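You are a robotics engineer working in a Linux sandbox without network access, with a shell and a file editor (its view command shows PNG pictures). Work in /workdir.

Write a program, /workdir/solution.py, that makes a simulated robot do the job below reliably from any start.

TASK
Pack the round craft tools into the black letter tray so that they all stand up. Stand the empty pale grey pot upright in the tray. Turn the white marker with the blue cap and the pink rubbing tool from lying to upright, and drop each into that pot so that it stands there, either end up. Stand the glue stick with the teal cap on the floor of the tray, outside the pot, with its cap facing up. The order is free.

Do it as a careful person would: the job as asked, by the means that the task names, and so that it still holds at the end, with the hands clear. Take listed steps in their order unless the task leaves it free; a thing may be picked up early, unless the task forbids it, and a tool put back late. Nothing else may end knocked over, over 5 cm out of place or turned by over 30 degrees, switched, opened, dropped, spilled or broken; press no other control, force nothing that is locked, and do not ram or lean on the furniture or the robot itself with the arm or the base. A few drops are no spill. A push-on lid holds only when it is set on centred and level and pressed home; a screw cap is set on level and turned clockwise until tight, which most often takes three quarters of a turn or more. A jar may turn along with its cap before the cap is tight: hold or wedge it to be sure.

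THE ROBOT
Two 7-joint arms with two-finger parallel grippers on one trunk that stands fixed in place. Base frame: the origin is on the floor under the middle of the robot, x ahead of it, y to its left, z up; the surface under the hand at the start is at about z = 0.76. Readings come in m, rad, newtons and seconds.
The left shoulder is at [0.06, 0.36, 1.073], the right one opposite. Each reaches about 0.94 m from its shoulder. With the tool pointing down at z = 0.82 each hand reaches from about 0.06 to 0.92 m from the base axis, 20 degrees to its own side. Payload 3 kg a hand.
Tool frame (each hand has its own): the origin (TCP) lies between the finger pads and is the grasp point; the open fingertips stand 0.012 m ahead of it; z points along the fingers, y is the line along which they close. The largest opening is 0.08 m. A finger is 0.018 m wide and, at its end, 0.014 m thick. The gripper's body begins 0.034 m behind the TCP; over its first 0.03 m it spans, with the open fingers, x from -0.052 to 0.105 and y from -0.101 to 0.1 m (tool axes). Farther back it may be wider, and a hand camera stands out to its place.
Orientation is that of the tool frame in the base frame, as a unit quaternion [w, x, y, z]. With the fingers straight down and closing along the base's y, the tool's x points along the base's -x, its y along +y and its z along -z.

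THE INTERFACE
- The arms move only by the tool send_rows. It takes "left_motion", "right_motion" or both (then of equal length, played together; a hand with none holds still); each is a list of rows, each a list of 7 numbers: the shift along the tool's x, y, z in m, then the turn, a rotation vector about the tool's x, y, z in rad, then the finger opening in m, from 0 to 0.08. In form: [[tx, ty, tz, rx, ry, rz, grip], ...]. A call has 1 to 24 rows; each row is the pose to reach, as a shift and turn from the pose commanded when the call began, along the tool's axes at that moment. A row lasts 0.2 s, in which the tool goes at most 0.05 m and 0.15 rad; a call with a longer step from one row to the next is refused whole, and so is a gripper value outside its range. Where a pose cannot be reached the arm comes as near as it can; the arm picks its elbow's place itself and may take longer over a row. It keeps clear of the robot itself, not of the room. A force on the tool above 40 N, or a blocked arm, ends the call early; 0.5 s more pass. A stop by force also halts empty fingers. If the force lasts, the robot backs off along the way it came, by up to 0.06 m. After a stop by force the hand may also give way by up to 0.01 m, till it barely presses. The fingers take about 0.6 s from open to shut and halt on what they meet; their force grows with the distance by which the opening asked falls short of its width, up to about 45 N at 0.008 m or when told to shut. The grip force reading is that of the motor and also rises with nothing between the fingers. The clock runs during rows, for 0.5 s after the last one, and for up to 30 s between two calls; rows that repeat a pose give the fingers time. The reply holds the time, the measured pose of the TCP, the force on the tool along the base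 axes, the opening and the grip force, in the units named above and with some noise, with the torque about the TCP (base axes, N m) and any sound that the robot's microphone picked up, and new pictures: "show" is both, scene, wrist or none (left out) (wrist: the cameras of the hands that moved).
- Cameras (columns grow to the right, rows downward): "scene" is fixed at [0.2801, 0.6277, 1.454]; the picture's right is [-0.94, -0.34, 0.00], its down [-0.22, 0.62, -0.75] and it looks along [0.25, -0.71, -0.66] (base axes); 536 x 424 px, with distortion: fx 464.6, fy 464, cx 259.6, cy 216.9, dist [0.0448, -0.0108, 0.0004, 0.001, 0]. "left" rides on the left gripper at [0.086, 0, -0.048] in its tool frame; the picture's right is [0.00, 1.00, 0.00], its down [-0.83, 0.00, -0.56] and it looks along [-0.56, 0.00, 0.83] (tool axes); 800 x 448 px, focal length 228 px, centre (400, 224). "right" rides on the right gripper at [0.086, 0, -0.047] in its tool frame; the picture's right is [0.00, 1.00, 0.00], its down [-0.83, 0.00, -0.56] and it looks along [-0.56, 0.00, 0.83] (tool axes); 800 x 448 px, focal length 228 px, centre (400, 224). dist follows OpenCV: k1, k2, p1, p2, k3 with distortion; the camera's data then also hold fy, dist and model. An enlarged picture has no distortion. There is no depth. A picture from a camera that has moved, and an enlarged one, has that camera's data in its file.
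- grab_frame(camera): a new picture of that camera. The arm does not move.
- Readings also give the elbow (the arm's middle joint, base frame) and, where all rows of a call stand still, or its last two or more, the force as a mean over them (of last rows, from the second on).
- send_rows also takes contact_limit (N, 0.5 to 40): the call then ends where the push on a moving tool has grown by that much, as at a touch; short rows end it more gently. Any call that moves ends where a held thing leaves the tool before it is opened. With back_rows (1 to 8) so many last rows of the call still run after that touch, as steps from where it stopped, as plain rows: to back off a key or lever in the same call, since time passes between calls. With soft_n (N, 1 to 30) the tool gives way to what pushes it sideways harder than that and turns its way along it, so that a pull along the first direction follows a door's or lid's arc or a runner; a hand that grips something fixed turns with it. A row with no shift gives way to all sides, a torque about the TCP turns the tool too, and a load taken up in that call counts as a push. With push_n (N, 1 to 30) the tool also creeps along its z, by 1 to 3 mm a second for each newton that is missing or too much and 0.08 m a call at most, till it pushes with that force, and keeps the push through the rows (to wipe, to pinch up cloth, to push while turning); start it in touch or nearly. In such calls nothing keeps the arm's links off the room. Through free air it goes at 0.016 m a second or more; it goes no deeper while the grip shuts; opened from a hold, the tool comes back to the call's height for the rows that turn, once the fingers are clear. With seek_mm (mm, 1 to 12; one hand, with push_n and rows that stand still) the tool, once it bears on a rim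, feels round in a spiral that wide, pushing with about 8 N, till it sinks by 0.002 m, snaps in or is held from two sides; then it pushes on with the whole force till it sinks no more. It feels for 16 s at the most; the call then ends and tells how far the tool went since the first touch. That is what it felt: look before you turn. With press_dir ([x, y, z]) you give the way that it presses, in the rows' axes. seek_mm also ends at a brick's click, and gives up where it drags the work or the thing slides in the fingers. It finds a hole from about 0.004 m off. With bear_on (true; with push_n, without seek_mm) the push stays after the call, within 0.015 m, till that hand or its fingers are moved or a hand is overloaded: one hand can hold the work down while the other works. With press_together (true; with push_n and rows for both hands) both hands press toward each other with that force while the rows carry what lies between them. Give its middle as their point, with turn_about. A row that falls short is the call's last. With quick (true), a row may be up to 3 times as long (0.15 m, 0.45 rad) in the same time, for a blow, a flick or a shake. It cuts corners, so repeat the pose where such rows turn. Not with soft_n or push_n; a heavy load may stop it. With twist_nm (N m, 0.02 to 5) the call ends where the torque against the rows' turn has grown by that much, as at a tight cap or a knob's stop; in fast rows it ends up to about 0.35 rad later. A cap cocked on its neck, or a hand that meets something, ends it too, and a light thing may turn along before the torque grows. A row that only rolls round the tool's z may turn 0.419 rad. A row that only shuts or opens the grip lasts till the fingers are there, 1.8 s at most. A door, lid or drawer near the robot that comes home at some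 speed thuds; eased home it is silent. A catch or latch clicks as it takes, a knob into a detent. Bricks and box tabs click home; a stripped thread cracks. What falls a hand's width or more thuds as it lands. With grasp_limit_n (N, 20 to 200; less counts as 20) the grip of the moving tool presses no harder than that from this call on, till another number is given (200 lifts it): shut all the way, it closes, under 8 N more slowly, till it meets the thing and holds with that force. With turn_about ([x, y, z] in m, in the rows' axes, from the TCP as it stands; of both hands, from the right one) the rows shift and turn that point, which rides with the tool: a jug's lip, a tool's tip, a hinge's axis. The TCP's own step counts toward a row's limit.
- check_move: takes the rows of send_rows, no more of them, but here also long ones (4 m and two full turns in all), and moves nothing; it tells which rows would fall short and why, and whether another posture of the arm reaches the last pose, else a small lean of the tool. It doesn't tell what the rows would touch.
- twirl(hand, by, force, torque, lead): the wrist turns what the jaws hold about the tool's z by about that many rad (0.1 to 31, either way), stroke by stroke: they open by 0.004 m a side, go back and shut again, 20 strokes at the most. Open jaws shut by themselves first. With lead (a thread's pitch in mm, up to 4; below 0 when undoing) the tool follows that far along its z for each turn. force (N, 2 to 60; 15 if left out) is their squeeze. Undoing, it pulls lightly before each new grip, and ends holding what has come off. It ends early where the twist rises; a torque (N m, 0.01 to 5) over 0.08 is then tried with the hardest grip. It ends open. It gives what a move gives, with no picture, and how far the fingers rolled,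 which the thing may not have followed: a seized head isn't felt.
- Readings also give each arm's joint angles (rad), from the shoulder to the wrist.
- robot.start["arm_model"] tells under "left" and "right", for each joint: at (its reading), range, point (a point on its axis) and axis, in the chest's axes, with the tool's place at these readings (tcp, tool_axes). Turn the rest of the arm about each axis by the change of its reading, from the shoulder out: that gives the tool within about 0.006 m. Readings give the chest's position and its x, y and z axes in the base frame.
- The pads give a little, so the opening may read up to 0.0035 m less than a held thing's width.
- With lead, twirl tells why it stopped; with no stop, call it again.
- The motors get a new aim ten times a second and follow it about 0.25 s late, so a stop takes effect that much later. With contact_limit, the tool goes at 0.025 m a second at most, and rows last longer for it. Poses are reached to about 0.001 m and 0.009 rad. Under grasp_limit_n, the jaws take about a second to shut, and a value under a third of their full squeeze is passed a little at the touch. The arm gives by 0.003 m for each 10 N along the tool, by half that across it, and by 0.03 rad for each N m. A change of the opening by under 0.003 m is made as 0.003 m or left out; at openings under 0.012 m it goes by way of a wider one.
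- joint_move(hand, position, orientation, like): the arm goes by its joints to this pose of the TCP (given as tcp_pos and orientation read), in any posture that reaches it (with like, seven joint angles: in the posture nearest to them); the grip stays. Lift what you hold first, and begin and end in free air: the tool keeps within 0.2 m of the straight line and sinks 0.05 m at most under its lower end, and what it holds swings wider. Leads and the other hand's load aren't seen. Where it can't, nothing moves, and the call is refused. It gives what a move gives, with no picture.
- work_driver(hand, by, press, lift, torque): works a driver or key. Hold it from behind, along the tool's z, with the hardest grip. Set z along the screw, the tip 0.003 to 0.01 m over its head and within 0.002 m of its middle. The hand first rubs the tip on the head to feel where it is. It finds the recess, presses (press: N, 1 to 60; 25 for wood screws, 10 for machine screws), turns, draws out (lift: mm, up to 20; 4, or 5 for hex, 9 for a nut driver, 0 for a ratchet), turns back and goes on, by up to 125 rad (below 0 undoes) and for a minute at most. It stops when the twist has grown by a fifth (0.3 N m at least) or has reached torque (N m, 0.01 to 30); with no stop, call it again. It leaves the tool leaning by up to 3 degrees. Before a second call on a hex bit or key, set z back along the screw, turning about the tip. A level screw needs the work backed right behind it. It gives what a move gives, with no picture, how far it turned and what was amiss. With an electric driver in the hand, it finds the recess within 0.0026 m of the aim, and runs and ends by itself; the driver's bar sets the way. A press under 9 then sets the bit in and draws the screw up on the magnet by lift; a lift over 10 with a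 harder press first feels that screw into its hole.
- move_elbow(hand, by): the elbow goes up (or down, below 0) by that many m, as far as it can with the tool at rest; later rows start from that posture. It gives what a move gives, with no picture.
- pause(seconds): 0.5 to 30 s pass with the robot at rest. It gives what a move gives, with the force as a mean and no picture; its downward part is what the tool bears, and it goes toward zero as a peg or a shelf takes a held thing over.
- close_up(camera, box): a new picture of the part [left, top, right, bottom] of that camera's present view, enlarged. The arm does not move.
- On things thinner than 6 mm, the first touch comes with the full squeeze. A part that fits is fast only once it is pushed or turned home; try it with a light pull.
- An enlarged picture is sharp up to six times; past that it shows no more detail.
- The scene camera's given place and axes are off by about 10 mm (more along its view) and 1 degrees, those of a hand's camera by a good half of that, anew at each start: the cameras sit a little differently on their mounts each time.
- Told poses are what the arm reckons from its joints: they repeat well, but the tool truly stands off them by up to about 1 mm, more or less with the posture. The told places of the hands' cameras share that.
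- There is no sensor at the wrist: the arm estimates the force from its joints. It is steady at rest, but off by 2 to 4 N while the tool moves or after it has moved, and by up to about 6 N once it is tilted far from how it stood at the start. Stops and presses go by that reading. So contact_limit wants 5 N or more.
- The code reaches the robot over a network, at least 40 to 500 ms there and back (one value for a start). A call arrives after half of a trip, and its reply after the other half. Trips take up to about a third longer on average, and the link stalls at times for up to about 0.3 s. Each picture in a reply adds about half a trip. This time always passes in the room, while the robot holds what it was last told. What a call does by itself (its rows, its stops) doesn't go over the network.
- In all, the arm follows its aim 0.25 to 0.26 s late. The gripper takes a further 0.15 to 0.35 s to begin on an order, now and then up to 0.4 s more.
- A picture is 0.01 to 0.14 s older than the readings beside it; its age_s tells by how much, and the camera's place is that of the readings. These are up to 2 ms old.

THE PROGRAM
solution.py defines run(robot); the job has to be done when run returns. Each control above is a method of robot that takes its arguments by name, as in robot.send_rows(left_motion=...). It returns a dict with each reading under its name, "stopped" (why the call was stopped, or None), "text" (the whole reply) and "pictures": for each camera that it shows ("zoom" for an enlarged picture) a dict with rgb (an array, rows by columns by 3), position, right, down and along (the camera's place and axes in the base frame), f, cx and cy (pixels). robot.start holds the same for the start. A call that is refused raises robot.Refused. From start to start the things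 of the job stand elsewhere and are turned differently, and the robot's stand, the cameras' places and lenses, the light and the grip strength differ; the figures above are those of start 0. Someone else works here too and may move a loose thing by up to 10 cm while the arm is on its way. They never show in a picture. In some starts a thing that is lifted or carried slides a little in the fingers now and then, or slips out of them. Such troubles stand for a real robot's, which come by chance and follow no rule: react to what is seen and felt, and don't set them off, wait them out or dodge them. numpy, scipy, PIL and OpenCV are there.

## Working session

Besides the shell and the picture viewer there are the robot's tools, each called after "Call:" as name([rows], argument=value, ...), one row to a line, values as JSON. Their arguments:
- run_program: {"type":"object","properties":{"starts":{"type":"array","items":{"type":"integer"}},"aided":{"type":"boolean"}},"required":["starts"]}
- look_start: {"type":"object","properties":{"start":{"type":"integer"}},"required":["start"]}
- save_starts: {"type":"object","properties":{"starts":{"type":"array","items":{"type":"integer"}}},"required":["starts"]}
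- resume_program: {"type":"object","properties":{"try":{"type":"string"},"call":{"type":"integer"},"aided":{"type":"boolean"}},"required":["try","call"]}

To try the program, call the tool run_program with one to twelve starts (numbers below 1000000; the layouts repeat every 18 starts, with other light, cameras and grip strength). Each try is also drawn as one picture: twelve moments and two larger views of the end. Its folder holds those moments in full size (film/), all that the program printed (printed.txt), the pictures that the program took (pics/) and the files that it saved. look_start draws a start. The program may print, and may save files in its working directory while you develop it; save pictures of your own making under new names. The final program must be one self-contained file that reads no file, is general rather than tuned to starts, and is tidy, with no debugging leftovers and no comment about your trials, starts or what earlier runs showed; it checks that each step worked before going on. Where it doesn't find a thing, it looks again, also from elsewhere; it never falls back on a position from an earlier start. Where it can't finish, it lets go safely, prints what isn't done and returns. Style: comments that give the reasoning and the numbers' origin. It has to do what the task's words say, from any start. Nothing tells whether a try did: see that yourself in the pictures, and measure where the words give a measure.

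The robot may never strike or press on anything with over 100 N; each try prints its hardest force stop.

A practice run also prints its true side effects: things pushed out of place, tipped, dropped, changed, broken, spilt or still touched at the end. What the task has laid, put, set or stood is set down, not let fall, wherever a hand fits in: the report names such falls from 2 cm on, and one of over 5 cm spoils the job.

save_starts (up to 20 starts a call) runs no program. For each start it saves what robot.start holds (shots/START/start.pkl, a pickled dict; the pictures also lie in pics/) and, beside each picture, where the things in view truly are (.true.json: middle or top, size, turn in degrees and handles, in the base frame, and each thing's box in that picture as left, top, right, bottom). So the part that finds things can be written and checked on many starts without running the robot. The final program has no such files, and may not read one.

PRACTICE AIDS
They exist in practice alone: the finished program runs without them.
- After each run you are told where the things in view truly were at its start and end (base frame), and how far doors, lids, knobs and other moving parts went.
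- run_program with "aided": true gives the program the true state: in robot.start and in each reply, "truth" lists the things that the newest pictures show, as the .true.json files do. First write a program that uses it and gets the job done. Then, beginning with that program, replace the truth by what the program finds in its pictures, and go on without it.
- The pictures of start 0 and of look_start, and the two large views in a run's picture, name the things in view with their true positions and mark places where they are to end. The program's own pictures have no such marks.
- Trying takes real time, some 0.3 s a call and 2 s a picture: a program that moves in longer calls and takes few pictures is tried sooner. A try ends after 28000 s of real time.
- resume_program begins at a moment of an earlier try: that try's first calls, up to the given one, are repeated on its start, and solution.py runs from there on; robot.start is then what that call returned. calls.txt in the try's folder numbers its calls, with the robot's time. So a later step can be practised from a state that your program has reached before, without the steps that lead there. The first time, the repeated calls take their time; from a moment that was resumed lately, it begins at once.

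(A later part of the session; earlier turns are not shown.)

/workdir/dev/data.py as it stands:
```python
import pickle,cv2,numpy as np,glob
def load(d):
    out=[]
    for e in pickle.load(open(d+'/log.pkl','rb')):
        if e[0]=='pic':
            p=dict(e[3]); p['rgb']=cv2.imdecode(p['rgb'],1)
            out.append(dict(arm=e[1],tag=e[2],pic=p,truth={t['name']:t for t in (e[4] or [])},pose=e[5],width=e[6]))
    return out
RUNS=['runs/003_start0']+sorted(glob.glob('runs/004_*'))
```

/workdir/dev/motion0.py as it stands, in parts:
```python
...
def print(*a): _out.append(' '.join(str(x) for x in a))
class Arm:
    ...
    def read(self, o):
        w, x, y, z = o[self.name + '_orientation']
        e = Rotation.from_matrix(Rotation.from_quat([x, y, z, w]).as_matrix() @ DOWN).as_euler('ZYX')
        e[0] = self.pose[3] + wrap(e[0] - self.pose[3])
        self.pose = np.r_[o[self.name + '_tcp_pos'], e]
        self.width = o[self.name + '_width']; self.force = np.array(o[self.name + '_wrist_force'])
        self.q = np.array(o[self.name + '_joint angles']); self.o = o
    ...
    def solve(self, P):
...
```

View /tmp/a.png

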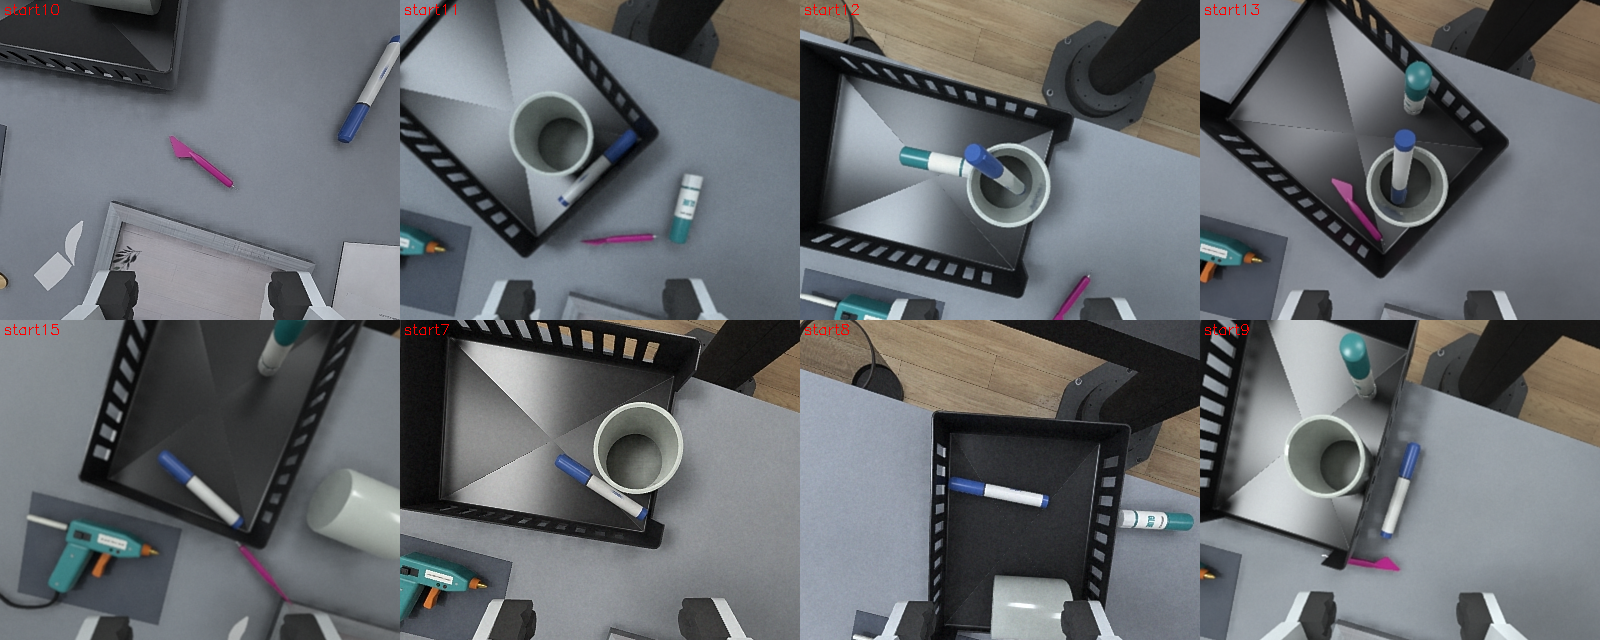

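```bash
cd /workdir && mkdir -p src && cat > src/10_head.py <<'E'
"""Pack the round craft tools into the letter tray so that they all stand up.

Each hand first looks at the table from five sides, which calibrates its camera and finds the
tray and the four things. Then one thing after the other is found afresh, gripped, carried low,
measured in the hand, set down and checked. Every step starts from what is seen at that moment,
so a thing that was moved, slid or fell is simply dealt with again where it now is.

Lengths are in metres and angles in radians. A tool pose is [x, y, z, yaw, pitch, roll]: with
all angles zero the fingers point down and the camera looks ahead; pitch lifts the camera's side.
"""
from dataclasses import dataclass
from functools import cached_property
from itertools import combinations, product

import cv2
import numpy as np
from scipy.optimize import least_squares
from scipy.spatial import cKDTree
from scipy.spatial.transform import Rotation

TABLE = 0.76                       # height of the work surface, from the robot's description
UP = np.array([0.0, 0.0, 1.0])
LEVEL = np.array([1.0, 1.0, 0.0])  # multiplying by it drops a vector's height
FINGERS_DOWN = np.diag([-1.0, 1.0, -1.0])
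CAMERA_ON_TOOL = np.array([0.086, 0.0, -0.048])
RANDOM = np.random.default_rng(0)


# ---------------------------------------------------------------------------------- geometry

def norm(v):
    return np.linalg.norm(v, axis=-1)


def unit(v):
    return v / (norm(v)[..., None] + 1e-12)


def dot(a, b):
    return (a * b).sum(-1)


def heading(angle):
    return np.stack([np.cos(angle), np.sin(angle), np.zeros_like(angle)], -1)


def bearing(v):
    return np.arctan2(v[..., 1], v[..., 0])


def wrap(angle):
    return (angle + np.pi) % (2 * np.pi) - np.pi


def full_turn(count):
    return np.arange(count) * 2 * np.pi / count


def across(axis):
    """Two unit vectors square to an axis and to each other; the first is level."""
    side = heading(bearing(axis) + np.pi / 2)
    return side, np.cross(axis, side)


def tool_axes(pose):
    return Rotation.from_euler('ZYX', pose[..., 3:]).as_matrix() @ FINGERS_DOWN


def tool_angles(axes):
    m = axes @ FINGERS_DOWN
    return np.stack([np.arctan2(m[..., 1, 0], m[..., 0, 0]), -np.arcsin(np.clip(m[..., 2, 0], -1, 1)),
                     np.arctan2(m[..., 2, 1], m[..., 2, 2])], -1)


def camera_pose(place, yaw, pitch):
    """The tool pose that brings the hand camera to a place."""
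    pose = np.array([*place, yaw, pitch, 0.0])
    pose[:3] -= tool_axes(pose) @ CAMERA_ON_TOOL
    return pose


def shifted(pose, shift):
    return pose + np.concatenate([shift, np.zeros_like(shift)], -1)

E
cat > /tmp/cal.py <<'E'
import sys,time; sys.path.insert(0,'dev')
from data import *
exec(open('src/10_head.py').read())
np.set_printoptions(suppress=True,linewidth=200,precision=1)
def hand_boxes(w):
    h=w/2
    B=[((-.021,-.102,-.06),(.021,.102,-.034))]
    for s in (1,-1): B+=[((-.009,s*h,-.008),(.009,s*(h+.014),.012)),((-.01,s*(h+.007),-.02),(.01,s*(h+.022),-.008)),((-.0105,s*(h+.011),-.036),(.0105,s*(h+.027),-.02))]
    return np.sort(np.array(B),1)
def corners(B): return np.stack([B[:,[i,j,k],[0,1,2]] for i,j,k in product((0,1),repeat=3)],1)
def cam(p,m):
    A=np.column_stack([p['right'],p['down'],p['along']])
    return p['position']+A@m[:3], A@Rotation.from_rotvec(m[3:6]).as_matrix(), p['f']*(1+m[6]), np.array([p['cx'],p['cy']])-0.5
def project(c,P):
    d=(P-c[0])@c[1]; return (c[3]+c[2]*d[...,:2]/np.maximum(d[...,2:],1e-4)).astype(np.float32)
def rays(c,uv): return unit(np.c_[(uv-c[3])/c[2],np.ones(len(uv))]@c[1].T)
def ground(c,uv,z):
    d=rays(c,uv); return c[0]+d*((z-c[0][2])/d[:,2])[:,None]
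S=0.0012
X,Y=np.meshgrid(np.arange(0.5,1.15,S),np.arange(-0.6,0.6,S),indexing='ij'); G=np.stack([X,Y,X*0+0.765],-1)
def matches(E,m,rad):
    cs=[cam(e['pic'],m) for e in E]; O=[];V=[];C=[]; h=10
    for e,c in zip(E,cs):
        uv=project(c,G); g=cv2.cvtColor(e['pic']['rgb'],cv2.COLOR_RGB2GRAY).astype(np.float32)
        o=np.log(cv2.remap(g,uv,None,cv2.INTER_LINEAR)+20); O.append(cv2.GaussianBlur(o,(0,0),1.2)-cv2.GaussianBlur(o,(0,0),5))
        ok=np.ones(g.shape,np.uint8)
        for b in corners(hand_boxes(e['width'])): cv2.fillConvexPoly(ok,cv2.convexHull(project(c,e['pose'][:3]+b@tool_axes(e['pose']).T).astype(np.int32)),0)
        ok=cv2.erode(ok,np.ones((21,21)))
        v=cv2.remap(ok,uv,None,cv2.INTER_NEAREST)*(norm(G-c[0])<0.55)
        V.append(cv2.erode(v,np.ones((2*h+1,)*2)))
        V[-1][:h+rad]=0;V[-1][-h-rad:]=0;V[-1][:,:h+rad]=0;V[-1][:,-h-rad:]=0
        C.append(cv2.goodFeaturesToTrack(O[-1],250,0.006,8,mask=V[-1],blockSize=9).reshape(-1,2).astype(int))
    out=[]
    for i,j in combinations(range(len(E)),2):
        A=[];B=[]
        for x,y in C[i]:
            if not V[j][y,x]: continue
            r=cv2.matchTemplate(O[j][y-h-rad:y+h+rad+1,x-h-rad:x+h+rad+1],O[i][y-h:y+h+1,x-h:x+h+1],cv2.TM_CCOEFF_NORMED)
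            v,u=np.unravel_index(r.argmax(),r.shape)
            if r[v,u]<0.9 or not(0<u<2*rad and 0<v<2*rad): continue
            n=r[v-1:v+2,u-1:u+2]; gy,gx=np.gradient(n); cr=(n[0,0]+n[2,2]-n[0,2]-n[2,0])/4
            H=np.array([[n[0,1]+n[2,1]-2*n[1,1],cr],[cr,n[1,0]+n[1,2]-2*n[1,1]]])
            if np.linalg.eigvalsh(H)[1]>-0.02: continue
            o=-np.linalg.solve(H,[gy[1,1],gx[1,1]])
            A.append(G[y,x]); B.append(G[y,x]+S*np.array([v-rad+o[0],u-rad+o[1],0]))
        if A: out.append((i,j,project(cs[i],np.array(A)),project(cs[j],np.array(B))))
    return out
def calib(E,free_f=False,zs=0.008):
    m=np.zeros(7)
    for rad,scales in [(20,(8,2)),(5,(1,))]:
        M=matches(E,m,rad)
        def res(m,sc,raw=False):
            cs=[cam(e['pic'],m) for e in E]; r=[]; hs=[]
            for i,j,a,b in M:
                A=ground(cs[i],a,0.765); e=(A-ground(cs[j],b,0.765))[:,:2]
                par=((ground(cs[i],a,0.766)-ground(cs[j],b,0.766))[:,:2]-e)/0.001; n=np.linalg.norm(par,axis=1); par/=n[:,None]
                r.append(np.c_[(par[:,0]*e[:,1]-par[:,1]*e[:,0])/0.0005,(par*e).sum(1)/np.hypot(0.0005,zs*n)]); hs.append(5-1000*(par*e).sum(1)/n)
            r=np.vstack(r); q=r**2/sc**2+1e-12
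            if raw: return r,np.concatenate(hs)
            return np.r_[(r*np.sqrt(np.log1p(q)/q)).ravel(),m[:3]/0.003,m[3:6]/0.006,m[6]/(0.05 if free_f else 1e-5)]
        for sc in scales: m=least_squares(res,m,args=(sc,),x_scale=0.005).x
    r,hs=res(m,1,True)
    return m,len(r),np.median(np.abs(r[:,0]))*0.5,np.percentile(hs,[10,25,50])
if __name__=='__main__':
    CAL={}; ims=[]
    for d in sorted(glob.glob('runs/005*')):
        D=load(d)
        for arm in ['right','left']:
            E=[e for e in D if e['arm']==arm and e['tag']=='survey']
            m2=calib(E,True,0.03)[0]; t=time.time(); m,n,e,hs=calib(E,zs=0.03); CAL[d,arm]=m
            print(d[-7:],arm[0],m[:6]*1000,n,round(e,2),hs,'free',(m2-m)*1000,round(time.time()-t,1))
            e=E[0]; im=cv2.resize(e['pic']['rgb'][280:400,230:570,::-1],None,fx=1.18,fy=1.18); c=cam(e['pic'],m)
            for b in corners(hand_boxes(e['width']))[[1,4]]:
                for u in project(c,e['pose'][:3]+b@tool_axes(e['pose']).T): cv2.circle(im,tuple(np.round((u+0.5-[230,280])*1.18-0.5).astype(int)),1,(0,0,255),-1)
            ims.append(im)
    pickle.dump(CAL,open('/tmp/CAL.pkl','wb'))
    cv2.imwrite('/tmp/a.png',np.vstack([np.hstack(ims[i:i+4]) for i in range(0,16,4)]))
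E
python3 /tmp/cal.py
```

```text
start10 r [-2.   2.6 -2.8 -8.5 -0.7 -5.8] 147 0.12 [-0.7 -0.3  2.4] free [ 0.   0.2  1.3  0.6 -0.1  0.4 -3.3] 1.0
start10 l [ -0.7   0.9  -8.7 -14.2   7.7  -5.2] 359 0.23 [0.8 1.8 2.3] free [ 0.1  0.2  0.7  0.4 -0.2  0.1 -1.8] 1.0
start11 r [ -1.   -1.9  -5.7 -12.8  13.8   0.4] 130 0.19 [0.3 0.7 4.1] free [ 0.1  0.7  2.7  1.6 -0.1  0.6 -6.6] 1.0
start11 l [ 4.4  5.6 -9.4 -0.7 -0.9 -0.7] 286 0.16 [2.4 4.3 4.7] free [-0.   0.2  0.9  0.5 -0.  -0.3 -2.2] 0.9
start12 r [-3.6 -5.3  2.2  3.4 -1.2  4.5] 145 0.17 [0.5 0.9 3.2] free [-0.  -0.1 -0.3 -0.1  0.  -0.1  0.8] 0.8
start12 l [ 2.4  4.3  4.9  8.  -3.7  6.9] 307 0.17 [3.4 3.8 4.1] free [ 0.  -0.3 -1.2 -1.   0.   0.3  3.2] 0.9
start13 r [ 1.4 -3.3 -4.2  5.1 -4.7 -0.8] 166 0.12 [1.1 1.3 4.1] free [ 0.  -0.  -0.5 -0.1 -0.  -0.1  1.5] 0.8
start13 l [ 2.6 -0.8  6.   2.3 -6.6 -3.2] 392 0.16 [1.9 2.5 2.9] free [-0.  -0.3 -1.3 -0.8  0.2 -0.   3.6] 1.0
start15 r [-1.4 -1.4  7.1  3.3 -3.9 14. ] 183 0.21 [-0.2  0.6  3.7] free [-0.  -0.2 -1.4 -0.6 -0.  -0.2  3.7] 0.9
start15 l [-2.  -3.6 -3.6  7.4  0.6 -7.1] 324 0.17 [2.2 2.6 2.9] free [-0.1 -0.2 -1.2 -0.7  0.2 -0.2  3.6] 1.0
_start7 r [-2.7  3.2  4.5 -1.3  0.8  8.1] 178 0.2 [-0.3  0.3  3.3] free [ 0.1  0.2  1.1  0.4 -0.2 -0.3 -3.1] 0.9
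_start7 l [ 1.3 -1.9 -1.2  9.1 -4.6 -2.4] 344 0.18 [2.1 2.8 3.1] free [-0.   0.   0.1  0.1  0.  -0.  -0.4] 0.9
_start8 r [  0.6  -3.2  -7.8 -10.8   0.5  -1.3] 141 0.19 [0.2 0.8 4. ] free [-0.   0.4  1.3  0.8  0.1  0.1 -3.6] 0.9
_start8 l [-1.   1.  -3.7  1.4 10.1  4.8] 372 0.19 [1.4 1.8 2.4] free [ 0.   0.1  0.3  0.2 -0.   0.  -0.9] 0.9
_start9 r [  1.    1.2 -13.2   5.4   3.3  -9.4] 193 0.26 [0.2 0.7 2.7] free [ 0.1  0.6  2.7  1.2 -0.2 -0.3 -7.4] 0.9
_start9 l [-9.9  8.3 -9.7  6.4 -8.9  9.6] 358 0.15 [2.1 2.5 2.8] free [ 0.   0.2  1.5  0.7 -0.1  0.  -4.3] 0.9
```

View /tmp/a.png

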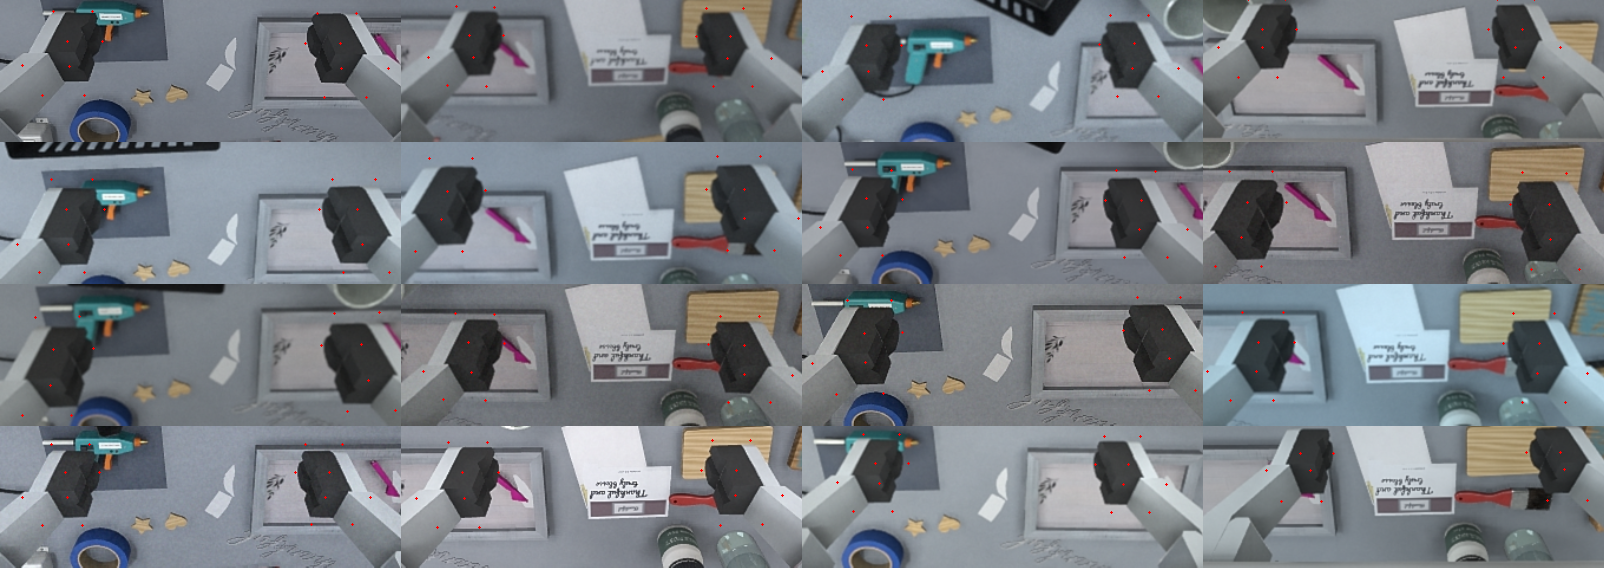

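```bash
cd /workdir && cp /tmp/cal.py dev/cal_proto.py && cat > /tmp/col.py <<'E'
import sys; sys.path.insert(0,'/tmp')
from cal import *
np.set_printoptions(precision=2)
CAL=pickle.load(open('/tmp/CAL.pkl','rb'))
def lab(rgb):
    L=np.log(rgb.astype(np.float32)+8); return np.stack([L.mean(-1),L[...,1]-(L[...,0]+L[...,2])/2,L[...,2]-L[...,0]],-1)
def samp(im,uv): return cv2.remap(im,uv.reshape(1,-1,2),None,cv2.INTER_LINEAR)[0]
ims=[]
for d in sorted(glob.glob('runs/005*')):
    D=load(d)
    for arm in ['right','left']:
        E=[e for e in D if e['arm']==arm]; e=E[0]; c=cam(e['pic'],CAL[d,arm]); I=lab(cv2.GaussianBlur(e['pic']['rgb'],(0,0),1))
        T={}
        for x in D[:10]: T.update(x['truth'])
        P=np.stack(np.meshgrid(np.linspace(.42,.65,20),np.linspace(-.1,.3,20),[.76]),-1)
        ref=np.median(samp(I,project(c,P)),0)
        f=lambda P:np.median(samp(I,project(c,P)),0)-ref
        cp=np.array(T['brush pot']['centre']); t=np.linspace(-1,1,9)[:,None]
        m=T['marker pen']; b=T['burnisher']; hm=heading(np.radians(m['yaw']))
        print(d[-2:],arm[0],ref,'rim',f(cp+UP*.048+.038*heading(full_turn(30))),'side',f(cp+t*.02*UP),'in',f(cp+UP*.048+.02*heading(full_turn(30))),'blue',f(m['centre']+hm*(.042+.012*t)),'wh',f(m['centre']+hm*(.008*t)),'pink',f(b['centre']+heading(np.radians(b['yaw']))*(.02+t*.015)-.004*heading(np.radians(b['yaw']+90))),'teal',f(T['glue stick']['centre']+UP*(.033+.005*t)))
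        if arm=='right':
            e=[x for x in E if x['tag']=='around'][0]; im=e['pic']['rgb'][30:300,250:520]; I=lab(cv2.GaussianBlur(im.astype(np.float32),(0,0),1.5))-ref
            g=lambda x:cv2.cvtColor(np.clip(x,0,255).astype(np.uint8),cv2.COLOR_GRAY2BGR)
            ims.append(np.hstack([im[:,:,::-1],g(100+I[...,1]*2500),g(100-I[...,2]*700)]))
cv2.imwrite('/tmp/a.png',cv2.resize(np.vstack([np.hstack(ims[i:i+2]) for i in range(0,8,2)]),None,fx=.85,fy=.85,interpolation=cv2.INTER_AREA))
E
python3 /tmp/col.py | sed 's/  */ /g; s/\[ /[/g; s/0\././g'
```

```text
10 r [4.79 -.01 .11] rim [.22 .03 -.07] side [-.23 .04 -.05] in [-.18 .05 -.06] blue [-.37 -.08 .55] wh [.2 .04 -.07] pink [-.29 -.73 -.28] teal [-.46 .33 .63]
10 l [4.87 -.01 .12] rim [.2 .03 -.08] side [-.75 .04 -.07] in [-.43 .06 -.08] blue [-.3 -.08 .65] wh [.43 .01 -.08] pink [-1.15 -.05 -.09] teal [-.31 .27 .51]
11 r [4.88 . .15] rim [.28 .03 -.06] side [.1 .04 -.06] in [-.14 .05 -.07] blue [-.44 -.08 .72] wh [.38 .01 -.08] pink [-.23 -.84 -.33] teal [-.3 .26 .48]
11 l [4.98 . .08] rim [.07 .01 -.04] side [-.14 .03 -.06] in [-.39 .05 -.07] blue [-.32 -.08 .66] wh [.41 .01 -.07] pink [-.32 -.74 -.3 ] teal [-.33 .28 .51]
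12 r [4.92 .01 .14] rim [.22 .03 -.07] side [-.01 .04 -.04] in [-.16 .05 -.05] blue [-.44 -.08 .75] wh [.37 . -.07] pink [-.12 .01 -.04] teal [-.49 .33 .63]
12 l [5.06 . .18] rim [.15 .03 -.07] side [-.85 .06 -.06] in [-.54 .05 -.06] blue [-.33 -.08 .61] wh [.36 .01 -.1 ] pink [-.67 -.93 -.33] teal [-.33 .28 .52]
13 r [4.72 -.01 .1 ] rim [.31 .03 -.07] side [.07 .04 -.07] in [-.2 .05 -.08] blue [-.24 -.09 .63] wh [.47 .01 -.08] pink [-.26 -.98 -.34] teal [-.15 .27 .5 ]
13 l [4.89 -.01 .06] rim [.13 .03 -.07] side [-.12 .04 -.06] in [-.48 .05 -.08] blue [-.01 -.08 .4 ] wh [.47 .01 -.08] pink [-.54 -.98 -.34] teal [-.47 .29 .54]
15 r [4.74 .01 .07] rim [.27 .03 -.06] side [.07 .04 -.06] in [-.22 .05 -.07] blue [-.38 -.09 .59] wh [.38 .01 -.06] pink [.14 -.26 -.19] teal [-.06 .28 .54]
15 l [4.86 -.01 .07] rim [.12 .03 -.07] side [-.14 .04 -.06] in [-.46 .05 -.08] blue [-.33 -.08 .7 ] wh [.45 .02 -.07] pink [-.97 -. -.1 ] teal [-.92 .34 .63]
t7 r [4.77 . .05] rim [.4 .03 -.06] side [-.44 .05 -.06] in [-.12 .05 -.07] blue [-.49 -.09 .69] wh [.34 .01 -.07] pink [-.65 .01 -.08] teal [-.6 .34 .65]
t7 l [5.01 .04 .27] rim [.09 .03 -.08] side [-.26 .04 -.05] in [-.48 .06 -.07] blue [-.26 -.08 .63] wh [.45 .01 -.07] pink [-.86 .01 -.06] teal [-.33 .29 .54]
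t8 r [4.89 -.01 .12] rim [.24 .03 -.07] side [-.03 .03 -.05] in [-.22 .05 -.07] blue [-.4 -.09 .74] wh [.38 .01 -.07] pink [-.29 -1.01 -.33] teal [-.09 .29 .55]
t8 l [5.09 -.01 .09] rim [.19 .03 -.06] side [-.88 .05 -.06] in [-.47 .05 -.07] blue [-.27 -.08 .65] wh [.42 .01 -.08] pink [-.99 -.03 -.11] teal [-.84 .34 .64]
t9 r [4.95 .01 .09] rim [.36 .03 -.07] side [-.49 .05 -.07] in [-.08 .05 -.07] blue [-.19 -.08 .6 ] wh [.51 .01 -.08] pink [.51 .01 -.04] teal [-.58 .34 .64]
t9 l [4.99 .01 .12] rim [.19 .03 -.08] side [-.23 .03 -.06] in [-.43 .06 -.08] blue [-.52 -.08 .74] wh [.27 .01 -.08] pink [.12 .01 -.04] teal [-.34 .31 .59]
```

View /tmp/a.png

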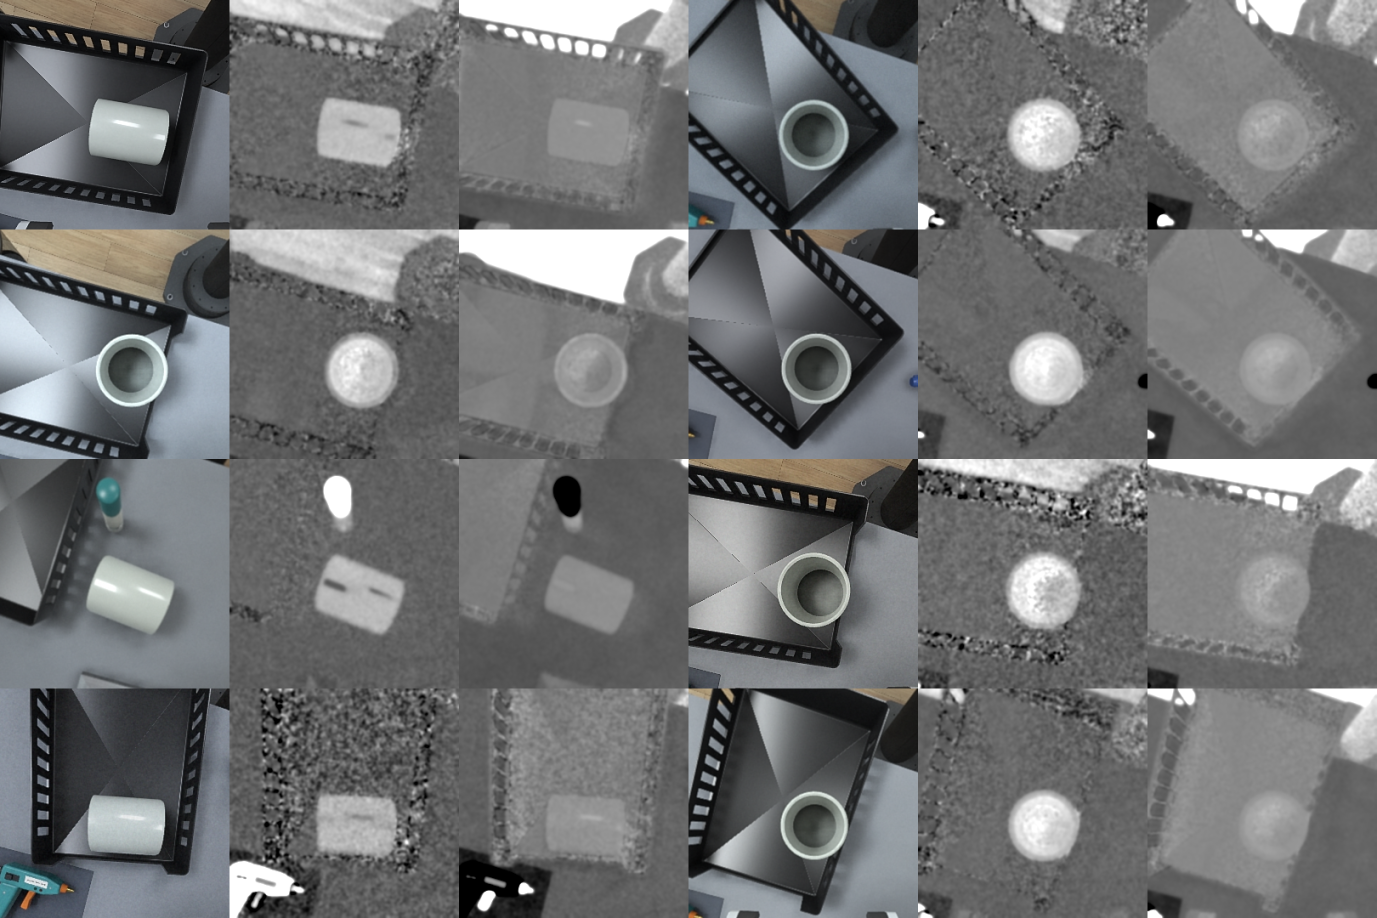

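```bash
cd /workdir && cat > /tmp/meas.py <<'E'
import sys; sys.path.insert(0,'/tmp')
from cal import *
CAL=pickle.load(open('/tmp/CAL.pkl','rb'))
def strip(d,e,O,u,v,ur,vr,s,step):
    c=cam(e['pic'],CAL[d,e['arm']]); a=np.arange(*ur,s); b=np.arange(*vr,s); A,B=np.meshgrid(a,b)
    im=cv2.remap(e['pic']['rgb'][:,:,::-1].copy(),project(c,O+A[...,None]*u+B[...,None]*v),None,cv2.INTER_CUBIC)
    for x in np.arange(np.ceil(ur[0]/step),ur[1]/step)*step:
        i=int(round((x-ur[0])/s)); im[::3,i]=(0,0,255); cv2.putText(im,str(round(x*1000)),(i+1,10),0,0.33,(0,255,255))
    for x in np.arange(np.ceil(vr[0]/step),vr[1]/step)*step:
        i=int(round((x-vr[0])/s)); im[i,::3]=(0,0,255); cv2.putText(im,str(round(x*1000)),(1,i-1),0,0.33,(0,255,255))
    return im
def pick(D,tag,n,k=0): 
    return [e for e in D if e['tag']==tag and n in e['truth'] and norm((e['truth'][n]['centre']-e['pose'][:3])[:2])<0.06][k]
d='runs/005_start13'; D=load(d); ims=[]
for n,L in [('marker pen',.135),('burnisher',.12)]:
    e=pick(D,'near',n); t=e['truth'][n]; u=heading(np.radians(t['yaw'])); ims.append(strip(d,e,t['centre']-u*L/2,u,np.cross(UP,u),(-.012,.148),(-.022,.022),.0002,.01))
e=pick(D,'near','glue stick'); t=e['truth']['glue stick']; ims.append(strip(d,e,t['centre']*LEVEL+UP*.76,UP,tool_axes(e['pose'])[:,1],(-.012,.148),(-.022,.022),.0002,.01))
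d2='runs/005_start11'; e=[e for e in load(d2) if e['tag']=='around'][3]; t=e['truth']['glue stick']; u=heading(np.radians(t['yaw']+90)); ims.append(strip(d2,e,t['centre']-u*.0485,u,np.cross(UP,u),(-.012,.148),(-.022,.022),.0002,.01))
ims=[i[:220,:800] for i in ims]
d='runs/005_start12'; D=load(d); t=D[0]['truth']['tray']; u=heading(np.radians(t['yaw'])); v=np.cross(UP,u); O=t['top']*LEVEL+UP*.76
r=[strip(d,D[0],O+UP*.065,v,u,(-.17,.17),(-.125,.125),.0008,.05)[:310]]
r.append(strip(d,D[1],O-v*.15,u,-UP,(-.125,.125),(-.09,.035),.0004,.01)[:310])
d='runs/005_start10'; e=[e for e in load(d) if e['tag']=='around'][0]; t=e['truth']['brush pot']; u=heading(np.radians(t['yaw']+90)); r.append(strip(d,e,np.array(t['centre']),u,np.cross(UP,u),(-.08,.08),(-.062,.063),.0004,.01)[:310])
r=np.hstack(r); r=np.pad(r,((0,0),(0,1600-r.shape[1]),(0,0)))
cv2.imwrite('/tmp/a.png',np.vstack([np.hstack(ims[:2]),np.hstack(ims[2:]),r]))
E
python3 /tmp/meas.py
```

```text
(no output)
```

View /tmp/a.png

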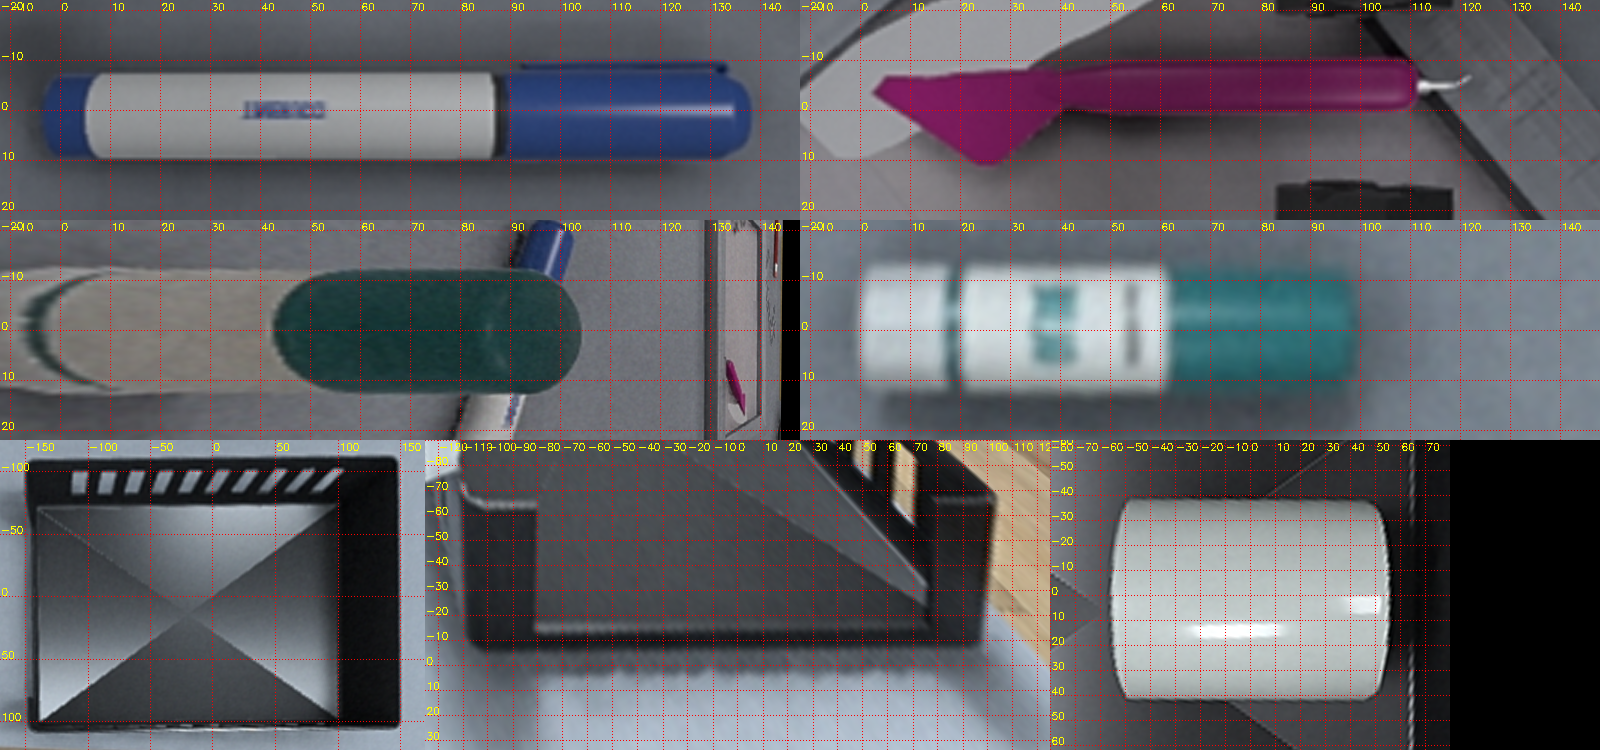

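```bash
cd /workdir && cp /tmp/CAL.pkl dev/CAL.pkl
python3 - <<'E'
import re,glob,numpy as np
for d in sorted(glob.glob('runs/004*'))+sorted(glob.glob('runs/005*')):
    prev=None
    for l in open(d+'/out.txt'):
        m=re.match(r'(gripped|lifted|over|down|held) \S+ (\w+ ?[a-z]*) \[.*?\] (\S+) (\S+) (\[.*?\]) local \[(.*?)\] w (\S+)',l)
        if m:
            loc=np.array(m[6].split(),float)
            if prev and prev[0]==m[2] and m[1]!='gripped' and float(m[7])>0.002 and np.linalg.norm(loc-prev[1])>0.0025: print(d[5:],m[1],m[2],((loc-prev[1])*1000).round(1),m[4],m[5],m[7])
            prev=(m[2],loc)
        elif l.startswith(('hover')): prev=None
E
grep -h -B2 "^gripped" runs/004*/out.txt | grep -c stopped; grep -h "^gripped" runs/004*/out.txt | awk '{print $3}' | sort | uniq -c
```

```text
004_start2 over marker pen [-1.5  0.3  2.6] 83 [0.884, 1.021] 0.0159
005_start12 held brush pot [3.3 0.6 1.3] 3 [0.841, 0.942] 0.0052
005_start7 held marker pen [-1.9  0.9  1.7] 66 [0.888, 1.019] 0.019
005_start8 held burnisher [-1.5 -3.   0.5] 66 [0.894, 1.009] 0.01
0
      7 brush
      6 burnisher
      6 glue
      8 marker
```

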